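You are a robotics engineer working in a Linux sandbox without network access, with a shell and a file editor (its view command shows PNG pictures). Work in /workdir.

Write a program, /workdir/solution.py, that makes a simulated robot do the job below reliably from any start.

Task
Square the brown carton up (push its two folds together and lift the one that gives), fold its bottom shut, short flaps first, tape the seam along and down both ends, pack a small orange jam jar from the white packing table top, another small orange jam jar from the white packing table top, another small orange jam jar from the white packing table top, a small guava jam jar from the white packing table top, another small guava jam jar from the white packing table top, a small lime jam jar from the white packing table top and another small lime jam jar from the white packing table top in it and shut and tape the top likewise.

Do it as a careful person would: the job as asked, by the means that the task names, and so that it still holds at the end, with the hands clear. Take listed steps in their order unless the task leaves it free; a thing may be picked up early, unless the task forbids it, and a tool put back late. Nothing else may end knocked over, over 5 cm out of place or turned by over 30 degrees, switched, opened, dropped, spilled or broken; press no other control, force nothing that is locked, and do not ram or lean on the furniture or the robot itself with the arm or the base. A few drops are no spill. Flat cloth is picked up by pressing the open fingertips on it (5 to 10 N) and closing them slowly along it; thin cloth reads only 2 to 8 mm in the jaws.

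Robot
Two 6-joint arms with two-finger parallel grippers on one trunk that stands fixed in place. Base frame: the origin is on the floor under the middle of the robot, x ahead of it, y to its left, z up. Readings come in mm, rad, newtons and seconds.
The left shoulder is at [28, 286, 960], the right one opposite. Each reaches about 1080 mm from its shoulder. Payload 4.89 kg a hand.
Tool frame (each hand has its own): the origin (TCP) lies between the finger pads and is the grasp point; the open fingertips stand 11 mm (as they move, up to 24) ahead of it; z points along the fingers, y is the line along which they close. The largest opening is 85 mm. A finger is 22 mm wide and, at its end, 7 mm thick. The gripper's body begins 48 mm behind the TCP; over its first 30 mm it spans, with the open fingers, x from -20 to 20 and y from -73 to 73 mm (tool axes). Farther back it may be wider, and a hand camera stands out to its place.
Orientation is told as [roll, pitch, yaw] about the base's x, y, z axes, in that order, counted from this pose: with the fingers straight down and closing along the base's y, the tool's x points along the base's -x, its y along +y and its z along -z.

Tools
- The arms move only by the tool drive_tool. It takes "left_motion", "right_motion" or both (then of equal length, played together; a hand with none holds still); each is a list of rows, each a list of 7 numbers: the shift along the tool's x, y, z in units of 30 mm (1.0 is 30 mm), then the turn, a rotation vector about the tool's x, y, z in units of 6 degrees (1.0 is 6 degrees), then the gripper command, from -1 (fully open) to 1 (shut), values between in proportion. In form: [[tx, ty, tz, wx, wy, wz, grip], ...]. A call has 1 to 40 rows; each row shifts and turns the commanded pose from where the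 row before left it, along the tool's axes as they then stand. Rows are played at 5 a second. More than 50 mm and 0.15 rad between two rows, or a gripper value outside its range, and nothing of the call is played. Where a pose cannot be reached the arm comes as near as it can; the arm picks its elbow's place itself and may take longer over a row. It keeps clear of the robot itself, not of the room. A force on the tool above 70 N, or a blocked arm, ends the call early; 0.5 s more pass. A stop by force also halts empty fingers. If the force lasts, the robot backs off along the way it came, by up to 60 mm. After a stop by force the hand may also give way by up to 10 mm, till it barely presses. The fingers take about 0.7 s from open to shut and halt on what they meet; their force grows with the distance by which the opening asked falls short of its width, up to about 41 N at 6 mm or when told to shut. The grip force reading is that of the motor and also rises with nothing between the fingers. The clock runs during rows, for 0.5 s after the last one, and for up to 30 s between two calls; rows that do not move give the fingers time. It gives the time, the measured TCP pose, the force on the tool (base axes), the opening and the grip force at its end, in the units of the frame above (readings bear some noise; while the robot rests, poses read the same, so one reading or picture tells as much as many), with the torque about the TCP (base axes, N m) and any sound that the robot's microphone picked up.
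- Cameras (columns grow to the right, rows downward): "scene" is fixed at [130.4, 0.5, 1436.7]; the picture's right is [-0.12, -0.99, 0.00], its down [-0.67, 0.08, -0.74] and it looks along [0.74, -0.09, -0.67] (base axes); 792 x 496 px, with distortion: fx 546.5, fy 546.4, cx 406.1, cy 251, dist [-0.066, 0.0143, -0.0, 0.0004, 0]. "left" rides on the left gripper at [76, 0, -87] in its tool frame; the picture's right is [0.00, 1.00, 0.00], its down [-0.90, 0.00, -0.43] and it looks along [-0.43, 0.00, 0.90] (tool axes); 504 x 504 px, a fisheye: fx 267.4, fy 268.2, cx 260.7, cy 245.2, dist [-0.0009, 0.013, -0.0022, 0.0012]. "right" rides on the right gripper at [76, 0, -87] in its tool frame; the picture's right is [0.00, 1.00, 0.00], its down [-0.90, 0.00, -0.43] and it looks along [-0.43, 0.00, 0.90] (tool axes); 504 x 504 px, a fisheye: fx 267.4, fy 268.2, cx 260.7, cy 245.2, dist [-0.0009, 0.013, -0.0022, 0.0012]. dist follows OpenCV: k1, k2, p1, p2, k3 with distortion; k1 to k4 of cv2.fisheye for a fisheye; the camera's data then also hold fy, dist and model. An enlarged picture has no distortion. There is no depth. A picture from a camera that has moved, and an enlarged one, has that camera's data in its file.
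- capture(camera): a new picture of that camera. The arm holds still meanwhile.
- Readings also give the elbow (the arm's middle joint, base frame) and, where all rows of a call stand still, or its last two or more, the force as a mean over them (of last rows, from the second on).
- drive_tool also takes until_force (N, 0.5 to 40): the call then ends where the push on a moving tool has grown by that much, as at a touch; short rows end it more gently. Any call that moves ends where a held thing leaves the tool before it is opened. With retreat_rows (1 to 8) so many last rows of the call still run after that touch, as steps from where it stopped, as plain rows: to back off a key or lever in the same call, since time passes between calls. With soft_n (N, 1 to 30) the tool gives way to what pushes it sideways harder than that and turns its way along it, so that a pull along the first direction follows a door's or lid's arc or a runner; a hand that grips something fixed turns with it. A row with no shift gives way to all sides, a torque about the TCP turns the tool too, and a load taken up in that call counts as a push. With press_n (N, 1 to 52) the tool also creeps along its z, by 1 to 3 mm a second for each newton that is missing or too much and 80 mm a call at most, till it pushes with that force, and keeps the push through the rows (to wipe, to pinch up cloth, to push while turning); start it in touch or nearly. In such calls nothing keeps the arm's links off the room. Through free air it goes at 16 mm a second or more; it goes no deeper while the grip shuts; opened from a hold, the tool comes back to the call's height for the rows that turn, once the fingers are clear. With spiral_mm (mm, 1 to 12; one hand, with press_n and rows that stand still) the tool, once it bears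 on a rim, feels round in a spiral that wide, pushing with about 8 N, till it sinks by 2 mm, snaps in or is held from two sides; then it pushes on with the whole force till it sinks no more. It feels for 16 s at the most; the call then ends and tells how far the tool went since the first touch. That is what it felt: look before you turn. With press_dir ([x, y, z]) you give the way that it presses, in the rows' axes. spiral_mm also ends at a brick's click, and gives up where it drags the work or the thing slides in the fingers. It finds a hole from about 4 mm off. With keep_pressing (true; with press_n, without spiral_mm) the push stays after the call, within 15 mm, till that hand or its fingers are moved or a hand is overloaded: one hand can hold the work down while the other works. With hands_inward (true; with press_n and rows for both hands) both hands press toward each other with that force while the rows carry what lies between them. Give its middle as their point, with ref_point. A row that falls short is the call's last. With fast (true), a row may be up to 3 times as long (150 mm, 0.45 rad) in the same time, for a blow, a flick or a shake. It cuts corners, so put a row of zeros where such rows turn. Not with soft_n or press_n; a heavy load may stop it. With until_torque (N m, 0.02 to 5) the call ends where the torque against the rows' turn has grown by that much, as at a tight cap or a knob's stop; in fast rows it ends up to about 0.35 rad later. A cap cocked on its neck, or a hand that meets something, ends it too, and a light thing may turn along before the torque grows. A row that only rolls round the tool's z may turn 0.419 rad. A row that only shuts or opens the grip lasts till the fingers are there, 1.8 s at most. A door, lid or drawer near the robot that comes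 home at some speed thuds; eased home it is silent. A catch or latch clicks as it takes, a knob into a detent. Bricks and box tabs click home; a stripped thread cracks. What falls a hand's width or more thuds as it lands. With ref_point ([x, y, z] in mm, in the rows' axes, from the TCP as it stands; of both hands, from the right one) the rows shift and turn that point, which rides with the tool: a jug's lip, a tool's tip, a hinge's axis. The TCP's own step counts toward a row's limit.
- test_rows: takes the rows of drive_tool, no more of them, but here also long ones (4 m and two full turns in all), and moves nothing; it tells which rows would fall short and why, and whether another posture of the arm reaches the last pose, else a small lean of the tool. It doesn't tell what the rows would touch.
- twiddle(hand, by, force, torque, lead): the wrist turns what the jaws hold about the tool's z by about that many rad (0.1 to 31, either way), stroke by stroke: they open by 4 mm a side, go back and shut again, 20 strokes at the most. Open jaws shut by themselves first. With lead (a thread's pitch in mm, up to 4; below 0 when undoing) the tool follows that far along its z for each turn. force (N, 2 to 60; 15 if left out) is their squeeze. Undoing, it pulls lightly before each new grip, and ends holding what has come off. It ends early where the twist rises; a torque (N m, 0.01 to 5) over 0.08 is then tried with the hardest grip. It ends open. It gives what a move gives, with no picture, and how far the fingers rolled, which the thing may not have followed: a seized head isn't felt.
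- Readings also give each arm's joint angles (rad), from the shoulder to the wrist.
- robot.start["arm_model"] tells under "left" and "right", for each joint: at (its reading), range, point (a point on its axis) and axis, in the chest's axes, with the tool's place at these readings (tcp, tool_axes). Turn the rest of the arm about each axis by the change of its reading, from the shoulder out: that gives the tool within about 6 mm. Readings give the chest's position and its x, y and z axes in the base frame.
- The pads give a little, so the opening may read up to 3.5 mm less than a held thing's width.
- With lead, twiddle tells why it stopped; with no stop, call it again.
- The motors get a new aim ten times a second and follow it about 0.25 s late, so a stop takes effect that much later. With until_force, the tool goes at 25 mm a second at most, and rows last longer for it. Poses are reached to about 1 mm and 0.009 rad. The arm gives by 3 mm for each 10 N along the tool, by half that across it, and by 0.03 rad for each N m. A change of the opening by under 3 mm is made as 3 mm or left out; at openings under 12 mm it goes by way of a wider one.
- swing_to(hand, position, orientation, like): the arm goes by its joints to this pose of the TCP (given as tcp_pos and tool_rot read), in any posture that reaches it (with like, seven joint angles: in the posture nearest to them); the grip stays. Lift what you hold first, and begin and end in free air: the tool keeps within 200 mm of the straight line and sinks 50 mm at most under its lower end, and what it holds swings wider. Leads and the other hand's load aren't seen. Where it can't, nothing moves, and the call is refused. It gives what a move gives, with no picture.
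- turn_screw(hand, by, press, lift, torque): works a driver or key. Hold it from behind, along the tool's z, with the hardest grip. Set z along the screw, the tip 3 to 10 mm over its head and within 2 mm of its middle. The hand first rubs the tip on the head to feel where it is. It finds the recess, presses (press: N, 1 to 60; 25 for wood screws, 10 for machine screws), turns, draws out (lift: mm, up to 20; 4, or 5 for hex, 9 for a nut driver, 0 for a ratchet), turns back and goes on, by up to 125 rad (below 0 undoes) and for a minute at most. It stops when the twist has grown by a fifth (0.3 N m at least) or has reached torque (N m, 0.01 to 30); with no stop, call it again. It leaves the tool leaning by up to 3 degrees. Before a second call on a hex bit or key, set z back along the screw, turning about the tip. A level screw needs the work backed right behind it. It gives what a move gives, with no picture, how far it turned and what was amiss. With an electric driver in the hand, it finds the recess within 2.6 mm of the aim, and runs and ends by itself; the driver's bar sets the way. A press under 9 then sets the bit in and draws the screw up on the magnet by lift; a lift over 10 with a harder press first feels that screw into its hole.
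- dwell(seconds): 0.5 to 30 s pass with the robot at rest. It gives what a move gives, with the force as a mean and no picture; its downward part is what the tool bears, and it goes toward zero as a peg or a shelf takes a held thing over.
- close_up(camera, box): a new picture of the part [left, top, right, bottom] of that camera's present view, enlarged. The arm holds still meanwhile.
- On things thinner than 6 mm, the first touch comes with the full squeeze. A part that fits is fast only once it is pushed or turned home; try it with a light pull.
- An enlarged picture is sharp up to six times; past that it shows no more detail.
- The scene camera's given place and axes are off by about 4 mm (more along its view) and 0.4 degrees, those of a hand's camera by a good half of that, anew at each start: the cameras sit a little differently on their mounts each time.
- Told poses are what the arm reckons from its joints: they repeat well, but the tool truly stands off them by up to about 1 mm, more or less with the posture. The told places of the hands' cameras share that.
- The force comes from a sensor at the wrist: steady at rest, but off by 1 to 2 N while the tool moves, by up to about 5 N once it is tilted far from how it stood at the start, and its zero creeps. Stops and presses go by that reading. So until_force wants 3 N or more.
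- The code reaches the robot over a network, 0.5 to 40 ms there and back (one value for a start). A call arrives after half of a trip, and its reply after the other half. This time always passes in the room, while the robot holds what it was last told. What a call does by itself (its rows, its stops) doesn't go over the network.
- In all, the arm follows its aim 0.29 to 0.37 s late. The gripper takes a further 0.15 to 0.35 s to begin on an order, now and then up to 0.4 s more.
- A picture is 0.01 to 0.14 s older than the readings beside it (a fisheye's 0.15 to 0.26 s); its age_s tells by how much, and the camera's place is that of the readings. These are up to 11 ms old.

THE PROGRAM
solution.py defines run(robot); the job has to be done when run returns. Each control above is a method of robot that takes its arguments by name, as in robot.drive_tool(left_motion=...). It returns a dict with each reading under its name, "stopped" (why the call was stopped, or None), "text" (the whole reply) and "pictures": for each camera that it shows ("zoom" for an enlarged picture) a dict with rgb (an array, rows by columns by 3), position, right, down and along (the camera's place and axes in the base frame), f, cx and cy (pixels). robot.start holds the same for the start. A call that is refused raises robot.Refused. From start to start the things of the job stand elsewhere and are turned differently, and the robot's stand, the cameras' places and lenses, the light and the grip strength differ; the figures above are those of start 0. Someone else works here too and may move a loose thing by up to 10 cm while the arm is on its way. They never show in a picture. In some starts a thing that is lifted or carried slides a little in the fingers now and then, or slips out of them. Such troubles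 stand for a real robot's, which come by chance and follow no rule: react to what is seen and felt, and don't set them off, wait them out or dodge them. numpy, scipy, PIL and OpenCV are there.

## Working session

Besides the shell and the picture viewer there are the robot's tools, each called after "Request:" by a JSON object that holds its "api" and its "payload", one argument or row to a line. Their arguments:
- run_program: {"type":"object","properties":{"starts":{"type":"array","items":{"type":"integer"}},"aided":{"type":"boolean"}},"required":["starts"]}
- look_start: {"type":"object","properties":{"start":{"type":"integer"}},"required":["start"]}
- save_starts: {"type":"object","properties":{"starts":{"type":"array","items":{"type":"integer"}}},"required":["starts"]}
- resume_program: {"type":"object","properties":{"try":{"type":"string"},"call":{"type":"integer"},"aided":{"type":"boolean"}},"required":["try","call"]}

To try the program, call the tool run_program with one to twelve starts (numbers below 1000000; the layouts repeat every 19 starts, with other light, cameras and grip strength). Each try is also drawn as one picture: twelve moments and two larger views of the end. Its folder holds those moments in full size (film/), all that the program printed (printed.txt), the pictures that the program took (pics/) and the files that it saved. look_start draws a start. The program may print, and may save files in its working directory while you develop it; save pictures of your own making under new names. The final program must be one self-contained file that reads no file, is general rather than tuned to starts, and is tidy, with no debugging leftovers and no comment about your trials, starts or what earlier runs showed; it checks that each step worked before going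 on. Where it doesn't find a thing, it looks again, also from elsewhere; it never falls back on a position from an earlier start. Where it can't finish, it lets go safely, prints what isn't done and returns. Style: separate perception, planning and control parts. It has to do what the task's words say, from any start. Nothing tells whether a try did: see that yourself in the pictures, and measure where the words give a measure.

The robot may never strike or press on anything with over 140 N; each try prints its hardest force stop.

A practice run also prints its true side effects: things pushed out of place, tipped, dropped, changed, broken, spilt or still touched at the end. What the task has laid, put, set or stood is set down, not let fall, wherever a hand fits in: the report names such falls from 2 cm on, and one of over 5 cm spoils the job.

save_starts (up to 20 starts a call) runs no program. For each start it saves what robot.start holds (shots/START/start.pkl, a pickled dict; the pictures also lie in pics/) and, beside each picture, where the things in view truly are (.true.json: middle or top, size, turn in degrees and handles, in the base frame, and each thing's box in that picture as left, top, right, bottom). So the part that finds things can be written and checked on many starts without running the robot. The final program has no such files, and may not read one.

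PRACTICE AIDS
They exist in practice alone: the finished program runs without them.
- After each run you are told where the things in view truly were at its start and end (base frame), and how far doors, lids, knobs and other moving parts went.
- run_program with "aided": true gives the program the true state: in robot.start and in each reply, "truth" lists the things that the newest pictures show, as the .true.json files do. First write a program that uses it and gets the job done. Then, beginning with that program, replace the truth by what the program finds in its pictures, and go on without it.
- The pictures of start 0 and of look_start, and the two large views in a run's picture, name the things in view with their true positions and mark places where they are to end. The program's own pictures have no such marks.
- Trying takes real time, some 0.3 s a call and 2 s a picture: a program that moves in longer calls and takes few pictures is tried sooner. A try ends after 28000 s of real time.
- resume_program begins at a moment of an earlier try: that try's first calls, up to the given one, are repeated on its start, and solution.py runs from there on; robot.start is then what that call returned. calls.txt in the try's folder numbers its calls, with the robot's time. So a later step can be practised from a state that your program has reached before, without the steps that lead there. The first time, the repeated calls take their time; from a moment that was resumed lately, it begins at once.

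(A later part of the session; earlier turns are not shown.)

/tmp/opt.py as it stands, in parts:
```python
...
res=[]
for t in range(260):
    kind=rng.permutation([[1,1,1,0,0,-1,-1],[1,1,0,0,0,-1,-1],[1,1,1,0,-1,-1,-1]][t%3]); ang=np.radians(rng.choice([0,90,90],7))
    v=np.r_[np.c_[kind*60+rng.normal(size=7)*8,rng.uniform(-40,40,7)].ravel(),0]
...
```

```bash
cd /workdir && W=200 ./lg 100 | grep -v -E ' (grip|reach|lift) ' && ./mz 4 400
```

```text
/workdir/runs/033_start12
l leaflet 32
[157] t=279  L p[272.8 196.7 206. ] f[ 0.4 -0.8 -1.9] g0.0 R p[326.1  45.7 208. ] f[-0.4  0.4  0.2] g0.0
[158] t=280 lower L p[272.  196.6 151.1] f[ 0.8 -1.5 -1. ] g0.0 R p[325.6  45.6 153.3] f[-1.4  0.7  0.6] g0.0
[159] t=282  L p[257.  237.8 145.2] f[ 3.3 -7.  -0.3] g0.0 R p[341.6   4.1 148. ] f[-3.   5.9  0.7] g0.0
       c[366.4 146.6  45. ] yaw-70 tilt90 bw=90.5 fbf=89.9 lbf=89.7 rbf=89.7 lw=89.5 rw=89.5 btf=0.8 ftf=0.8 ltf=-30.4 rtf=-29.9
[160] t=283  L p[251.5 253.6 128.8] f[ 1.8 -5.2  2.4] g0.0 R p[347.6 -11.9 131.3] f[-1.3  2.5  5.1] g0.0
       c[366.4 146.6  45. ] yaw-70 tilt90 bw=90.5 fbf=89.9 lbf=89.7 rbf=89.7 lw=89.5 rw=89.5 btf=0.8 ftf=0.8 ltf=-65.1 rtf=-62.9
[161] t=286  L p[250.  258.4 105. ] f[ 1.4 -2.   2.8] g0.0 R p[349.3 -16.2 107.1] f[ 0.1 -1.2  3.6] g0.0
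       c[366.4 146.6  45. ] yaw-70 tilt90 bw=90.5 fbf=89.9 lbf=89.7 rbf=89.7 lw=89.5 rw=89.5 btf=0.8 ftf=0.8 ltf=-99.8 rtf=-96.7
       c[366.4 146.6  45. ] yaw-70 tilt90 bw=90.5 lbf=89.7 rbf=89.7 lw=89.5 rw=89.5 btf=0.8 ftf=0.8 ltf=-99.8 rtf=-96.7
[163] t=288 leave L p[256.4 240.3 199.6] f[ 0.8 -1.1 -1.2] g0.0 R p[342.1   1.7 202.3] f[-1.3  0.2  0.2] g0.0
       c[366.4 146.6  45. ] yaw-70 tilt90 bw=90.5 fbf=89.9 lbf=89.7 rbf=89.7 lw=89.5 rw=89.5 btf=0.8 ftf=0.8 ltf=-53.6 rtf=-51.6
[299.  122.1  83.8] 110.0
pair 54
[165] t=292  L p[255.9 106.7 210.2] f[ 0.4  0.9 -1.3] g0.0 R p[340.9 138.1 212.3] f[-0.4  0.1  0.5] g0.0
[166] t=293 lower L p[256.4 106.8 155.1] f[ 0.9  0.5 -0.6] g0.0 R p[341.5 138.4 157.9] f[-0.2  1.1  1.1] g0.0
[167] t=295  L p[215.9  92.2 150.2] f[10.2  4.2 -0.3] g0.0 R p[380.9 153.8 151.4] f[-8.2 -3.5  2.7] g0.0
       c[365.  146.6  45. ] yaw-70 tilt90 bw=90.4 bbf=90.0 fbf=89.9 lbf=89.7 lw=89.5 rw=89.5 btf=-27.2 ftf=-30.2 ltf=-53.6 rtf=-51.5
[168] t=296  L p[199.2  86.3 134.3] f[5.  1.8 5.2] g0.0 R p[396.  159.2 135.6] f[-7.2 -0.7  4.7] g0.0
       c[365.  146.6  45. ] yaw-70 tilt90 bw=90.5 bbf=90.0 fbf=89.9 lbf=89.7 lw=89.5 rw=89.5 btf=-62.4 ftf=-62.0 ltf=-53.6 rtf=-51.5
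[169] t=299  L p[194.7  84.6 110.4] f[0.7 1.4 4.7] g0.0 R p[401.9 161.1 113.1] f[-2.1  1.8  6.4] g0.0
       c[365.  146.6  45. ] yaw-70 tilt90 bw=90.5 bbf=90.0 fbf=90.0 lbf=89.7 rbf=89.7 lw=89.5 rw=89.5 btf=-98.1 ftf=-94.0 ltf=-53.6
       c[365.  146.6  45. ] yaw-70 tilt90 bw=90.5 bbf=90.0 fbf=90.0 lbf=89.7 lw=89.5 rw=89.5 btf=-98.1 ftf=-94.0
[171] t=301 leave L p[211.8  90.8 204.2] f[ 0.3  0.7 -2. ] g0.0 R p[385.  154.2 205.7] f[-0.1  0.5  0.1] g0.0
       c[365.  146.6  45. ] yaw-70 tilt90 bw=90.5 bbf=90.0 fbf=90.0 btf=-52.3 ftf=-50.2 ltf=-53.6 rtf=-51.5
[297.5 122.1  83.8] 110.0
[173] t=303  L p[139.9 183.1 352. ] f[ 0.4  0.2 -0.6] g0.0 R p[385.1 154.3 205.5] f[0.1 0.8 0.3] g0.0
orange [699.4  75.2   0. ] r around 30
[174] t=309  L p[139.8 183.1 351.9] f[ 0.7  0.1 -0.1] g0.0 R p[698.6  76.5 125. ] f[-0.8 -0.1 -0.5] g64.3
[178] t=316  L p[ 71.5 319.3 351.2] f[ 0.8 -0.4 -0.4] g0.0 R p[698.8  77.  130.6] f[-0.6  0.1 -1. ] g39.7
r gun 72
[179] t=321  L p[ 72.1 318.9 351.1] f[0.5 0.2 0.1] g0.0 R p[235.1 173.9 228.6] f[-1.1  0.5 -1. ] g39.7
[180] t=329 set L p[ 72.1 318.9 351.2] f[0.8 0.1 0. ] g0.0 R p[234.4 174.2  70.6] f[-0.4 -0.5  0.3] g39.7 stopped in row 34 (right hand): TOUCH
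       c[364.3 147.3  45. ] yaw-70 tilt90 bw=90.5 bbf=90.0 fbf=90.0 lbf=89.7 rbf=89.7 lw=89.5 btf=-52.3 ltf=-57.4
[183] t=332 leave L p[ 72.1 318.9 351.1] f[1.  0.1 0.1] g0.0 R p[234.9 174.2 227.3] f[-0.1  0.3 -0.6] g48.8
orange [589.1 155.8   0. ] r jars 16
[184] t=337  L p[ 72.  318.8 351.2] f[ 0.8  0.2 -0.4] g0.0 R p[588.8 157.  124.4] f[-0.2 -0.1 -0.3] g64.8
r carton 92
[188] t=343  L p[ 71.9 318.9 351.1] f[ 0.8  0.3 -0.3] g0.0 R p[311.3 202.3 226.3] f[-0.2 -0.4 -1. ] g40.0
[189] t=351 set L p[ 72.1 318.9 351.2] f[0.5 0.1 0. ] g0.0 R p[311.8 202.2  67.9] f[-1.1  0.3 -0.1] g40.0 stopped in row 34 (right hand): TOUCH
       c[362.9 151.6  45. ] yaw-70 tilt90 bw=90.5 bbf=90.0 fbf=90.0 lbf=89.7 rbf=89.7 lw=89.5 ftf=-50.1 ltf=-55.6
[192] t=354 leave L p[ 72.1 318.9 351.2] f[ 0.7  0.1 -0.1] g0.0 R p[311.9 201.6 226.7] f[-0.1  0.1 -0.9] g48.8
orange [609.6  73.1   0. ] r table 34
[193] t=357  L p[ 72.1 318.9 351.2] f[0.4 0.3 0. ] g0.0 R p[609.1  74.2 123.3] f[-0.8  0.1  0.4] g64.8
r carton 92
[197] t=364  L p[ 71.9 318.9 351.2] f[ 1.2  0.2 -0.2] g0.0 R p[282.8 162.1 226.8] f[-0.4  0.5 -1.1] g40.0
[198] t=372 set L p[ 72.1 318.9 351.2] f[ 1.   0.8 -0.1] g0.0 R p[282.8 161.6  60.9] f[-0.6 -0.1  0.4] g40.0 stopped in row 34 (right hand): TOUCH
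       c[363.6 156.5  45. ] yaw-68 tilt90 bw=90.5 bbf=90.0 fbf=90.0 lbf=89.7 lw=89.5 btf=-52.1 ftf=-50.0 ltf=-53.6
[201] t=376 leave L p[ 72.1 318.9 351.2] f[1.2 0.6 0.2] g0.0 R p[283.  161.4 226.5] f[-0.6  0.1 -0.5] g49.6
guava [699.4 175.6   0. ] r around 17
[202] t=378  L p[ 71.9 318.9 351.2] f[ 1.1  0.  -0.3] g0.0 R p[699.  176.5 123.1] f[-1.3 -0.  -0.2] g64.8
r gun 88
[206] t=386  L p[ 71.9 318.7 351.2] f[ 0.8  0.6 -0.3] g0.0 R p[268.9 109.5 222.4] f[-0.6  0.4 -1. ] g40.0
[207] t=393 set L p[ 72.1 319.  351.1] f[ 1.1  0.4 -0.7] g0.0 R p[269.  110.2  74.4] f[-0.8  0.4 -1.1] g40.0 stopped in row 32 (right hand): TOUCH
       c[363.6 156.5  45. ] yaw-68 tilt90 bw=90.5 bbf=90.0 fbf=90.0 lbf=89.7 rbf=89.7 lw=89.5 rw=89.5 btf=-54.1 rtf=-51.4
[210] t=396 leave L p[ 72.1 318.9 351.2] f[ 0.8  0.  -0.5] g0.0 R p[269.2 109.7 223.1] f[-1.6 -0.3  0.2] g48.8
guava [576.4 220.9   0. ] r jars 24
[211] t=401  L p[ 72.1 318.9 351.2] f[ 1.1  0.4 -0.3] g0.0 R p[574.9 222.8 123.2] f[-1.  -0.3 -0.5] g64.8
r carton 89
[215] t=410  L p[ 72.  319.  351.2] f[ 0.9  0.1 -0.5] g0.0 R p[327.7 129.7 223.2] f[-0.2  0.6 -0.7] g39.7
[216] t=417 set L p[ 72.  319.  351.2] f[ 1.   0.4 -0.4] g0.0 R p[327.8 130.3  73.9] f[-1.3 -0.8  0. ] g39.7 stopped in row 32 (right hand): TOUCH
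       c[362.1 153.7  45. ] yaw-70 tilt90 bw=90.5 bbf=90.0 fbf=90.0 lbf=89.7 rbf=89.7 lw=89.5 rw=89.5 ftf=-51.7 rtf=-51.4
[219] t=422 leave L p[ 72.1 318.9 351.2] f[ 0.9  0.4 -0.2] g0.0 R p[328.5 129.7 222.3] f[-1.1 -0.1 -0.7] g49.6
       c[364.3 155.8  45. ] yaw-68 tilt90 bw=90.5 fbf=90.0 lw=89.5 rw=89.5 btf=-52.2 ftf=-50.2 ltf=-53.5 rtf=-51.4
      small orange jam jar c[234.9 176.3  33. ] yaw211 size=[43.0, 43.0, 52.0] tilt=0 foot_top_z=[747.0, 799.0]
      small orange jam jar c[311.9 202.5  33. ] yaw-43 size=[43.0, 43.0, 52.0] tilt=0 foot_top_z=[747.0, 799.0]
      small orange jam jar c[286.5 155.8  32. ] yaw10 size=[43.0, 43.0, 52.0] tilt=11 foot_top_z=[742.0, 803.0]
      small guava jam jar c[272.3 109.2  30. ] yaw-77 size=[43.0, 43.0, 52.0] tilt=0 foot_top_z=[744.0, 796.0]
      small guava jam jar c[329.6 131.1  30. ] yaw-132 size=[43.0, 43.0, 52.0] tilt=0 foot_top_z=[743.0, 796.0]
      small lime jam jar c[578.5 290.9  26. ] yaw11 size=[43.0, 43.0, 52.0] tilt=0 foot_top_z=[740.0, 792.0]
      small lime jam jar c[688.8 288.1  26. ] yaw14 size=[43.0, 43.0, 52.0] tilt=0 foot_top_z=[740.0, 792.0]
['212_zoom.png', '214_zoom.png', '220_zoom.png', '223_zoom.png', '233_zoom.png', '243_zoom.png', '253_zoom.png', '263_zoom.png', '274_zoom.png', '277_zoom.png']
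```

View /workdir/view/m.png

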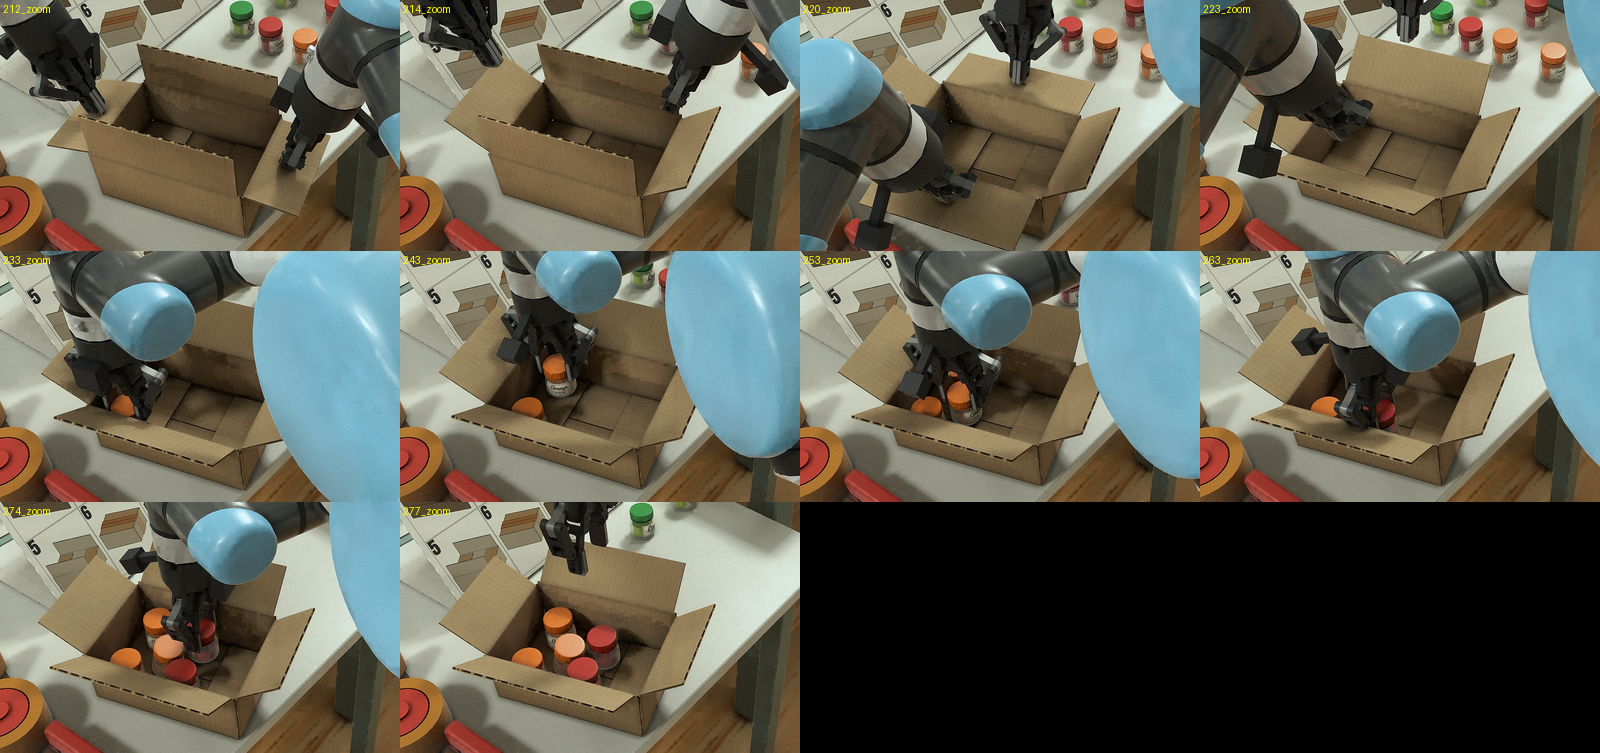

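```bash
cd /workdir
sed -i 's/kn=71\*abs(d)+14\*abs(n); o+=.*/kn=71*abs(d)+12*abs(n); o+=[133-abs(x)-kn[0]-c*.6,(86 if kind[i]==0 else 91)-abs(y)-kn[1]-c*.6]/; s/rng.choice(\[0,90,90\],7)/rng.choice([0,0,0,0,20,-20],7)/; s/range(260)/range(330)/' /tmp/opt.py; timeout 550 python3 /tmp/opt.py
```

```text
(np.float64(4.9), [[59.0, -44.0], [59.0, 44.0], [-4.0, -41.0], [-57.0, 11.0], [40.0, -0.0], [-1.0, 40.0], [-59.0, -37.0]], [20.0, -20.0, 0.0, -20.0, 0.0, -20.0, 0.0])
(np.float64(4.8), [[59.0, 44.0], [59.0, -44.0], [-40.0, -0.0], [-59.0, -44.0], [-59.0, 44.0], [40.0, 0.0], [1.0, -40.0]], [-20.0, 20.0, 0.0, 0.0, 0.0, 0.0, 0.0])
(np.float64(4.8), [[59.0, 44.0], [3.0, -36.0], [40.0, -0.0], [-52.0, -43.0], [59.0, -44.0], [-10.0, 37.0], [-59.0, 6.0]], [0.0, 20.0, 0.0, 0.0, 0.0, 0.0, 0.0])
(np.float64(4.8), [[59.0, 44.0], [-40.0, 0.0], [-4.0, 35.0], [-59.0, 44.0], [59.0, -44.0], [40.0, -0.0], [-59.0, -44.0]], [0.0, 0.0, -20.0, 20.0, -20.0, 0.0, 0.0])
(np.float64(4.8), [[59.0, -44.0], [59.0, 44.0], [-40.0, 0.0], [-59.0, 44.0], [-3.0, 41.0], [-59.0, -44.0], [40.0, -0.0]], [20.0, 0.0, -20.0, 20.0, 0.0, 0.0, 0.0])
(np.float64(4.8), [[40.0, 44.0], [-40.0, 44.0], [59.0, -0.0], [-40.0, -44.0], [40.0, -44.0], [1.0, 0.0], [-59.0, 0.0]], [0.0, -20.0, 0.0, 0.0, 0.0, 20.0, 0.0])
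```

```bash
cd /workdir && ls && wc -l src/* dev/*.py
```

```text
dev
lg
mont.py
mz
pics
runs
shots
solution.py
src
start0
view
  108 src/p0_geometry.py
  111 src/p1_model.py
  125 src/p2_room.py
   63 src/p3_things.py
  312 src/p4_plans.py
  115 src/p6_control.py
   56 src/p7_job.py
   13 dev/chk.py
   63 dev/devkit.py
    2 dev/final.py
   58 dev/kin.py
   24 dev/layouts.py
  194 dev/lib.py
   11 dev/ov.py
   16 dev/rect.py
  138 dev/steps.py
   42 dev/t_feas.py
   17 dev/t_feas2.py
    8 dev/t_model.py
   18 dev/tablefit.py
 1494 total
```

```bash
cd /workdir && cat src/p0_geometry.py src/p1_model.py src/p2_room.py
```

```text
import functools
import itertools

import cv2
import numpy as np
from scipy.optimize import least_squares
from scipy.spatial.transform import Rotation

HANDS = ('left', 'right')
OTHER = {'left': 'right', 'right': 'left'}
DOWN = np.diag([-1.0, 1.0, -1.0])
UP = np.array([0.0, 0.0, 1.0])


class Trouble(Exception):
    """A step could not be done, or did not hold up to its check."""


# ----------------------------------------------------------------------------
# Geometry: poses are 4 x 4 matrices, lengths in mm, angles in degrees
# ----------------------------------------------------------------------------

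def vec(*v):
    return np.array(v, float)


def unit(v):
    v = np.asarray(v, float)
    return v / np.linalg.norm(v, axis=-1, keepdims=True)


def sin(a):
    return np.sin(np.radians(a))


def cos(a):
    return np.cos(np.radians(a))


def rx(a):
    return np.array([[1, 0, 0], [0, cos(a), -sin(a)], [0, sin(a), cos(a)]])


def ry(a):
    return np.array([[cos(a), 0, sin(a)], [0, 1, 0], [-sin(a), 0, cos(a)]])


def rz(a):
    return np.array([[cos(a), -sin(a), 0], [sin(a), cos(a), 0], [0, 0, 1]])


def pose(p=(0, 0, 0), R=None):
    M = np.eye(4)
    M[:3, 3] = p
    if R is not None:
        M[:3, :3] = R
    return M


def shift(x=0.0, y=0.0, z=0.0):
    return pose((x, y, z))


def turn(R):
    return pose(R=R)


def inv(M):
    return pose(-M[:3, :3].T @ M[:3, 3], M[:3, :3].T)


def apply(M, points):
    return np.asarray(points, float) @ M[:3, :3].T + M[:3, 3]


def heading(M):
    return np.degrees(np.arctan2(M[1, 0], M[0, 0]))


def wrap(a, period=360.0):
    return (a + period / 2) % period - period / 2


def rotvec(R):
    return Rotation.from_matrix(R).as_rotvec()


def blend(a, b, s):
    step = Rotation.from_rotvec(s * rotvec(a[:3, :3].T @ b[:3, :3])).as_matrix()
    return pose(a[:3, 3] * (1 - s) + b[:3, 3] * s, a[:3, :3] @ step)


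def aim_tool(p, z, x):
    """Tool pose at p with its fingers along z and its camera side toward x."""
    z = unit(z)
    x = unit(np.asarray(x, float) - z * (z @ x))
    return pose(p, np.c_[x, np.cross(z, x), z])


def segment_gap(a, b, c, d):
    """Distance between the segments a-b and c-d, over any leading axes."""
    u, v, w = b - a, d - c, a - c
    uu, uv, vv = (u * u).sum(-1) + 1e-9, (u * v).sum(-1), (v * v).sum(-1) + 1e-9
    uw, vw = (u * w).sum(-1), (v * w).sum(-1)
    s = np.clip((uv * vw - vv * uw) / (uu * vv - uv * uv + 1e-9), 0, 1)
    t = np.clip((uv * s + vw) / vv, 0, 1)
    s = np.clip((uv * t - uw) / uu, 0, 1)
    return np.linalg.norm(w + s[..., None] * u - t[..., None] * v, axis=-1)


# ----------------------------------------------------------------------------
# The robot's own shape and joints
# ----------------------------------------------------------------------------

FINGER = 11.0
CAMERA_AT = vec(76, 0, -87)
CAMERA_AXES = np.c_[[0, 1, 0], [-0.9035, 0, -0.4286], [-0.4286, 0, 0.9035]]


def tip_length(gap):
    """How far the fingertips stand ahead of the grasp point at this opening."""
    return float(np.interp(gap, [0, 30, 45, 60, 85], [24, 23.7, 22.3, 19, 11]))


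class Solid:
    """A convex obstacle, bounded by planes."""

    def __init__(self, frame, low, high, cuts=()):
        planes = [(-np.eye(3)[i], -low[i]) for i in range(3)] + [(np.eye(3)[i], high[i]) for i in range(3)]
        planes += [(unit(n), unit(n) @ p) for n, p in cuts]
        self.normals = np.array([frame[:3, :3] @ n for n, _ in planes])
        self.offsets = np.array([d for _, d in planes]) + self.normals @ frame[:3, 3]

    def distance(self, points):
        d = points @ self.normals.T - self.offsets
        return np.maximum(d.max(-1), np.linalg.norm(np.maximum(d[..., :6], 0), axis=-1))


class Arm:
    """Joints and bounding capsules of one arm; poses are given in the work frame."""

    UPPER, FORE, SIDE, DROP, TOOL = 425.0, 392.0, 134.0, 100.0, 242.0
    LIMITS = np.array([[-2.967, 2.967], [-1.658, 1.954], [0.035, 2.862], [-1.152, 4.764], [0.0, 2.967],
                       [-3.054, 3.054]])
    LINK_RADII = [62, 60, 52, 58, 42, 41, 41, 40]
    HAND = [((0, -48, -62), (0, 48, -62), 23), ((40, 0, -110), (83, 0, -96), 19), ((-38, 0, -88), (-38, 0, -105), 19)]
    FIRST_MOVING = 4
    SELF_PAIRS = np.array([(a, b) for a in range(5, 13) for b in range(3)] + [(a, 4) for a in range(8, 13)] + [(4, 0)])

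    def __init__(self, hand, chest):
        self.sign = 1.0 if hand == 'left' else -1.0
        self.chest = chest
        self.root = vec(60, 420 * self.sign, 0)
        self.beam = Solid(chest, (-120, -555, -260), (160, 555, -162))

    @property
    def place(self):
        return apply(self.chest, self.root)

    def joints(self, poses):
        """Joint angles for tool poses, and by how many mm each pose lies out of reach."""
        M, s = inv(self.chest) @ np.asarray(poses), self.sign
        t = M[:, :3, 2]
        W = M[:, :3, 3] - self.TOOL * t - self.root
        r = np.hypot(W[:, 0], W[:, 1])
        az = np.arctan2(W[:, 1], W[:, 0]) + s * np.arcsin(np.minimum(1, self.SIDE / r))
        d, a = np.c_[np.cos(az), np.sin(az), 0 * az], np.c_[-np.sin(az), np.cos(az), 0 * az]
        q5 = np.arccos(np.clip(-s * (t * a).sum(1), -1, 1))
        ps = np.arctan2((t * d).sum(1), t[:, 2]) - np.pi / 2
        e = np.sin(ps)[:, None] * d + np.cos(ps)[:, None] * UP
        P = W - self.DROP * e
        x, z = (P * d).sum(1), P[:, 2]
        q3 = np.arccos(np.clip((x * x + z * z - self.UPPER ** 2 - self.FORE ** 2) / (2 * self.UPPER * self.FORE), -1, 1))
        q2 = np.arctan2(x, z) - np.arctan2(self.FORE * np.sin(q3), self.UPPER + self.FORE * np.cos(q3))
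        q4 = (q2 + q3 + np.pi / 2 - ps + 1.3) % (2 * np.pi) - 1.3
        q6 = np.arctan2(-s * (t * np.cross(-e, M[:, :3, 0])).sum(1), -(e * M[:, :3, 0]).sum(1))
        beyond = np.maximum(np.hypot(x, z) - self.UPPER - self.FORE, self.SIDE + 40 - r)
        return np.c_[-s * az, q2, q3, q4, q5, q6], beyond

    def chain(self, q):
        """Tool poses and the links' end points for rows of joint angles."""
        s, az = self.sign, -self.sign * q[:, 0]
        d, inward = np.c_[np.cos(az), np.sin(az), 0 * az], -s * np.c_[-np.sin(az), np.cos(az), 0 * az]

        def ray(angle):
            return np.sin(angle)[:, None] * d + np.cos(angle)[:, None] * UP

        B = self.root + 0 * d
        E = B + self.UPPER * ray(q[:, 1])
        W1 = E + self.FORE * ray(q[:, 1] + q[:, 2])
        ps = q[:, 1] + q[:, 2] - q[:, 3] + np.pi / 2
        e = ray(ps)
        t = np.sin(q[:, 4:5]) * ray(ps + np.pi / 2) + np.cos(q[:, 4:5]) * inward
        W2 = W1 + self.SIDE * inward
        W = W2 + self.DROP * e
        x = -e * np.cos(q[:, 5:6]) + s * np.cross(t, e) * np.sin(q[:, 5:6])
        M = np.tile(np.eye(4), (len(q), 1, 1))
        M[:, :3] = np.stack([x, np.cross(t, x), t, W + self.TOOL * t], -1)
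        links = np.array([(B - 130 * UP, B), (B, B + 150 * inward), (B + 138 * inward, E + 138 * inward),
                          (E + 150 * inward, E), (E + 7 * inward, W1 + 7 * inward), (W1 - 10 * inward, W2),
                          (W2 - 20 * e, W), (W - 20 * t, W + 122 * t)])
        return self.chest @ M, apply(self.chest, links.transpose(2, 0, 1, 3))

    def capsules(self, q, gap, held=()):
        """End points and radii: eight links, three parts of the hand, two fingers, then what is held."""
        M, links = self.chain(q)
        fingers = [((0, k * (gap / 2 + 4), tip_length(gap) - 9), (0, k * (gap / 4 + 26), -40), 9) for k in (1, -1)]
        parts = self.HAND + fingers + list(held)
        ends = np.array([p[:2] for p in parts], float)
        hand = np.einsum('nij,ckj->ncki', M[:, :3, :3], ends) + M[:, None, None, :3, 3]
        return np.concatenate([links, hand], 1), np.array(self.LINK_RADII + [p[2] for p in parts], float)

    def own_margin(self, q, ends, radii):
        """Room in mm before the arm meets itself, its stand, a joint's end or a stretched wrist."""
        a, b = self.SELF_PAIRS.T
        body = segment_gap(ends[:, a, 0], ends[:, a, 1], ends[:, b, 0], ends[:, b, 1]) - radii[a] - radii[b]
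        stand = self.beam.distance(ends[:, 5:]).min(-1) - radii[5:]
        limit = np.minimum(q - self.LIMITS[:, 0], self.LIMITS[:, 1] - q).min(1)
        return np.min([body.min(1) - 30, stand.min(1) - 30, 250 * (limit - 0.04), 250 * (q[:, 4] - 0.25)], 0)


# ----------------------------------------------------------------------------
# Planning: the room that a motion has, and routes through free air
# ----------------------------------------------------------------------------

class Plan:
    """Named strokes of one hand or both; its first stroke is a start in free air."""

    def __init__(self, gaps, touch=(), held=None, **notes):
        self.gaps, self.touch, self.held, self.notes, self.strokes = gaps, touch, held or {}, notes, []

    def add(self, name, paths, **pace):
        self.strokes.append((name, {h: np.reshape(p, (-1, 4, 4)) for h, p in paths.items()}, pace))
        return self

    @property
    def start(self):
        return {h: p[0] for h, p in self.strokes[0][1].items()}

    def beside(self, other):
        """This plan played together with a plan of the same strokes for the other hand."""
        plan = Plan({**self.gaps, **other.gaps}, self.touch, **self.notes)
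        plan.strokes = [(name, {**a, **b}, pace) for (name, a, pace), (_, b, _) in zip(self.strokes, other.strokes)]
        return plan

    def frames(self):
        """The poses of the hands at every waypoint."""
        rows = {h: [p] for h, p in self.start.items()}
        for _, paths, _ in self.strokes[1:]:
            for i in range(max(map(len, paths.values()))):
                for h, row in rows.items():
                    row.append(paths[h][min(i, len(paths[h]) - 1)] if h in paths else row[-1])
        return {h: np.array(row) for h, row in rows.items()}


class Room:
    """What the arms have to keep clear of; margins are mm beyond the least clearance."""

    AMPLE = 15.0
    ALONG = np.linspace(0, 1, 7)[:, None]
    FIRST_HAND, FIRST_FINGER = 7, 11

    def __init__(self, chest):
        self.arms = {h: Arm(h, chest) for h in HANDS}
        self.solids = {}

    def margins(self, joints, gaps, held, touch=(), others=None):
        """Margin at every row of joint angles; hands and what they hold may meet the solids in touch.

        others gives the joint angles and opening of a hand that stands still."""
        found, shapes = [], []
        for h, q in joints.items():
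            arm = self.arms[h]
            ends, radii = arm.capsules(q, gaps[h], held.get(h, ()))
            found.append(arm.own_margin(q, ends, radii))
            radii = self.padded(radii)
            shapes.append((ends, radii))
            points = ends[:, :, :1] + self.ALONG * (ends[:, :, 1:] - ends[:, :, :1])
            for name, solids in self.solids.items():
                last = None if name not in touch else self.FIRST_FINGER if name == 'table' else self.FIRST_HAND
                parts = slice(arm.FIRST_MOVING, last)
                found += [(solid.distance(points[:, parts]).min(-1) - radii[parts]).min(-1) for solid in solids]
        for h, (q, gap) in (others or {}).items():
            if h not in joints:
                ends, radii = self.arms[h].capsules(q[None], gap, held.get(h, ()))
                shapes.append((ends, self.padded(radii)))
        if len(shapes) == 2:
            (a, ra), (b, rb) = shapes
            apart = segment_gap(a[:, :, None, 0], a[:, :, None, 1], b[:, None, :, 0], b[:, None, :, 1]) - ra[:, None] - rb
            apart[:, self.FIRST_HAND:, self.FIRST_HAND:] += self.AMPLE
            found.append(apart.min((1, 2)))
        return np.min(found, 0)

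    def padded(self, radii):
        return radii + np.where(np.arange(len(radii)) < self.FIRST_HAND, 12.0, 2.0)

    def margin(self, plan, place=None, others=None):
        """The least margin of a plan, moved to place if that is given."""
        joints, least = {}, np.inf
        for h, poses in plan.frames.items():
            joints[h], beyond = self.arms[h].joints(poses if place is None else place @ poses)
            least = min(least, -beyond.max() - 5)
            if np.abs(np.diff(joints[h], axis=0)).max(initial=0) > 2.0:
                return -500.0
        return least if least < -20 else min(least, self.margins(joints, plan.gaps, plan.held, plan.touch, others).min())

    def best(self, plans, place=None, others=None):
        """The first plan with ample margin, else the one with the most; and that margin."""
        choice, most = None, -np.inf
        for plan in plans:
            margin = self.margin(plan, place, others)
            if margin > most:
                choice, most = plan, margin
            if most >= self.AMPLE:
                break
        return choice, min(most, self.AMPLE)

    def route(self, start, goal, gaps, held, others):
        """Joint paths through free air from start to goal, or None."""
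        ends = self.margins({h: np.array([start[h], goal[h]]) for h in goal}, gaps, held, (), others)
        chance = np.random.default_rng(0)
        for attempt in range(400):
            spread = min(30.0 + 3 * attempt, 260.0) if attempt else 0.0
            knots = {h: self.detour(h, start[h], goal[h], spread, chance) for h in goal}
            steps = np.max([np.abs(np.diff(k, axis=0)) @ (30, 30, 20, 12, 10, 4) for k in knots.values()], 0)
            at = np.r_[0, np.cumsum(steps + 0.1)]
            samples = np.linspace(0, at[-1], int(at[-1]) + 2)
            path = {h: np.array([np.interp(samples, at, k[:, j]) for j in range(6)]).T for h, k in knots.items()}
            wanted = np.min([ends[0] - 3 + 3 * samples, ends[1] - 3 + 3 * samples[::-1], 0 * samples + 10], 0)
            if (self.margins(path, gaps, held, (), others) >= wanted).all():
                return path
        return None

    def detour(self, hand, start, goal, spread, chance):
        """Four knots from start to goal; the inner two lie off the straight way by about spread, mostly higher."""
        if not spread:
            return np.linspace(start, goal, 4)
        arm = self.arms[hand]
        inner = start + np.sort(np.clip(chance.uniform(-0.4, 1.4, 2), 0, 1))[:, None] * (goal - start)
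        poses = arm.chain(inner)[0]
        poses[:, :3, 3] += spread * (chance.normal(size=(2, 3)) * (0.4, 0.4, 0.3) + (0, 0, 0.7))
        inner[:, :5] = arm.joints(poses)[0][:, :5]
        return np.vstack([start, inner, goal])
```

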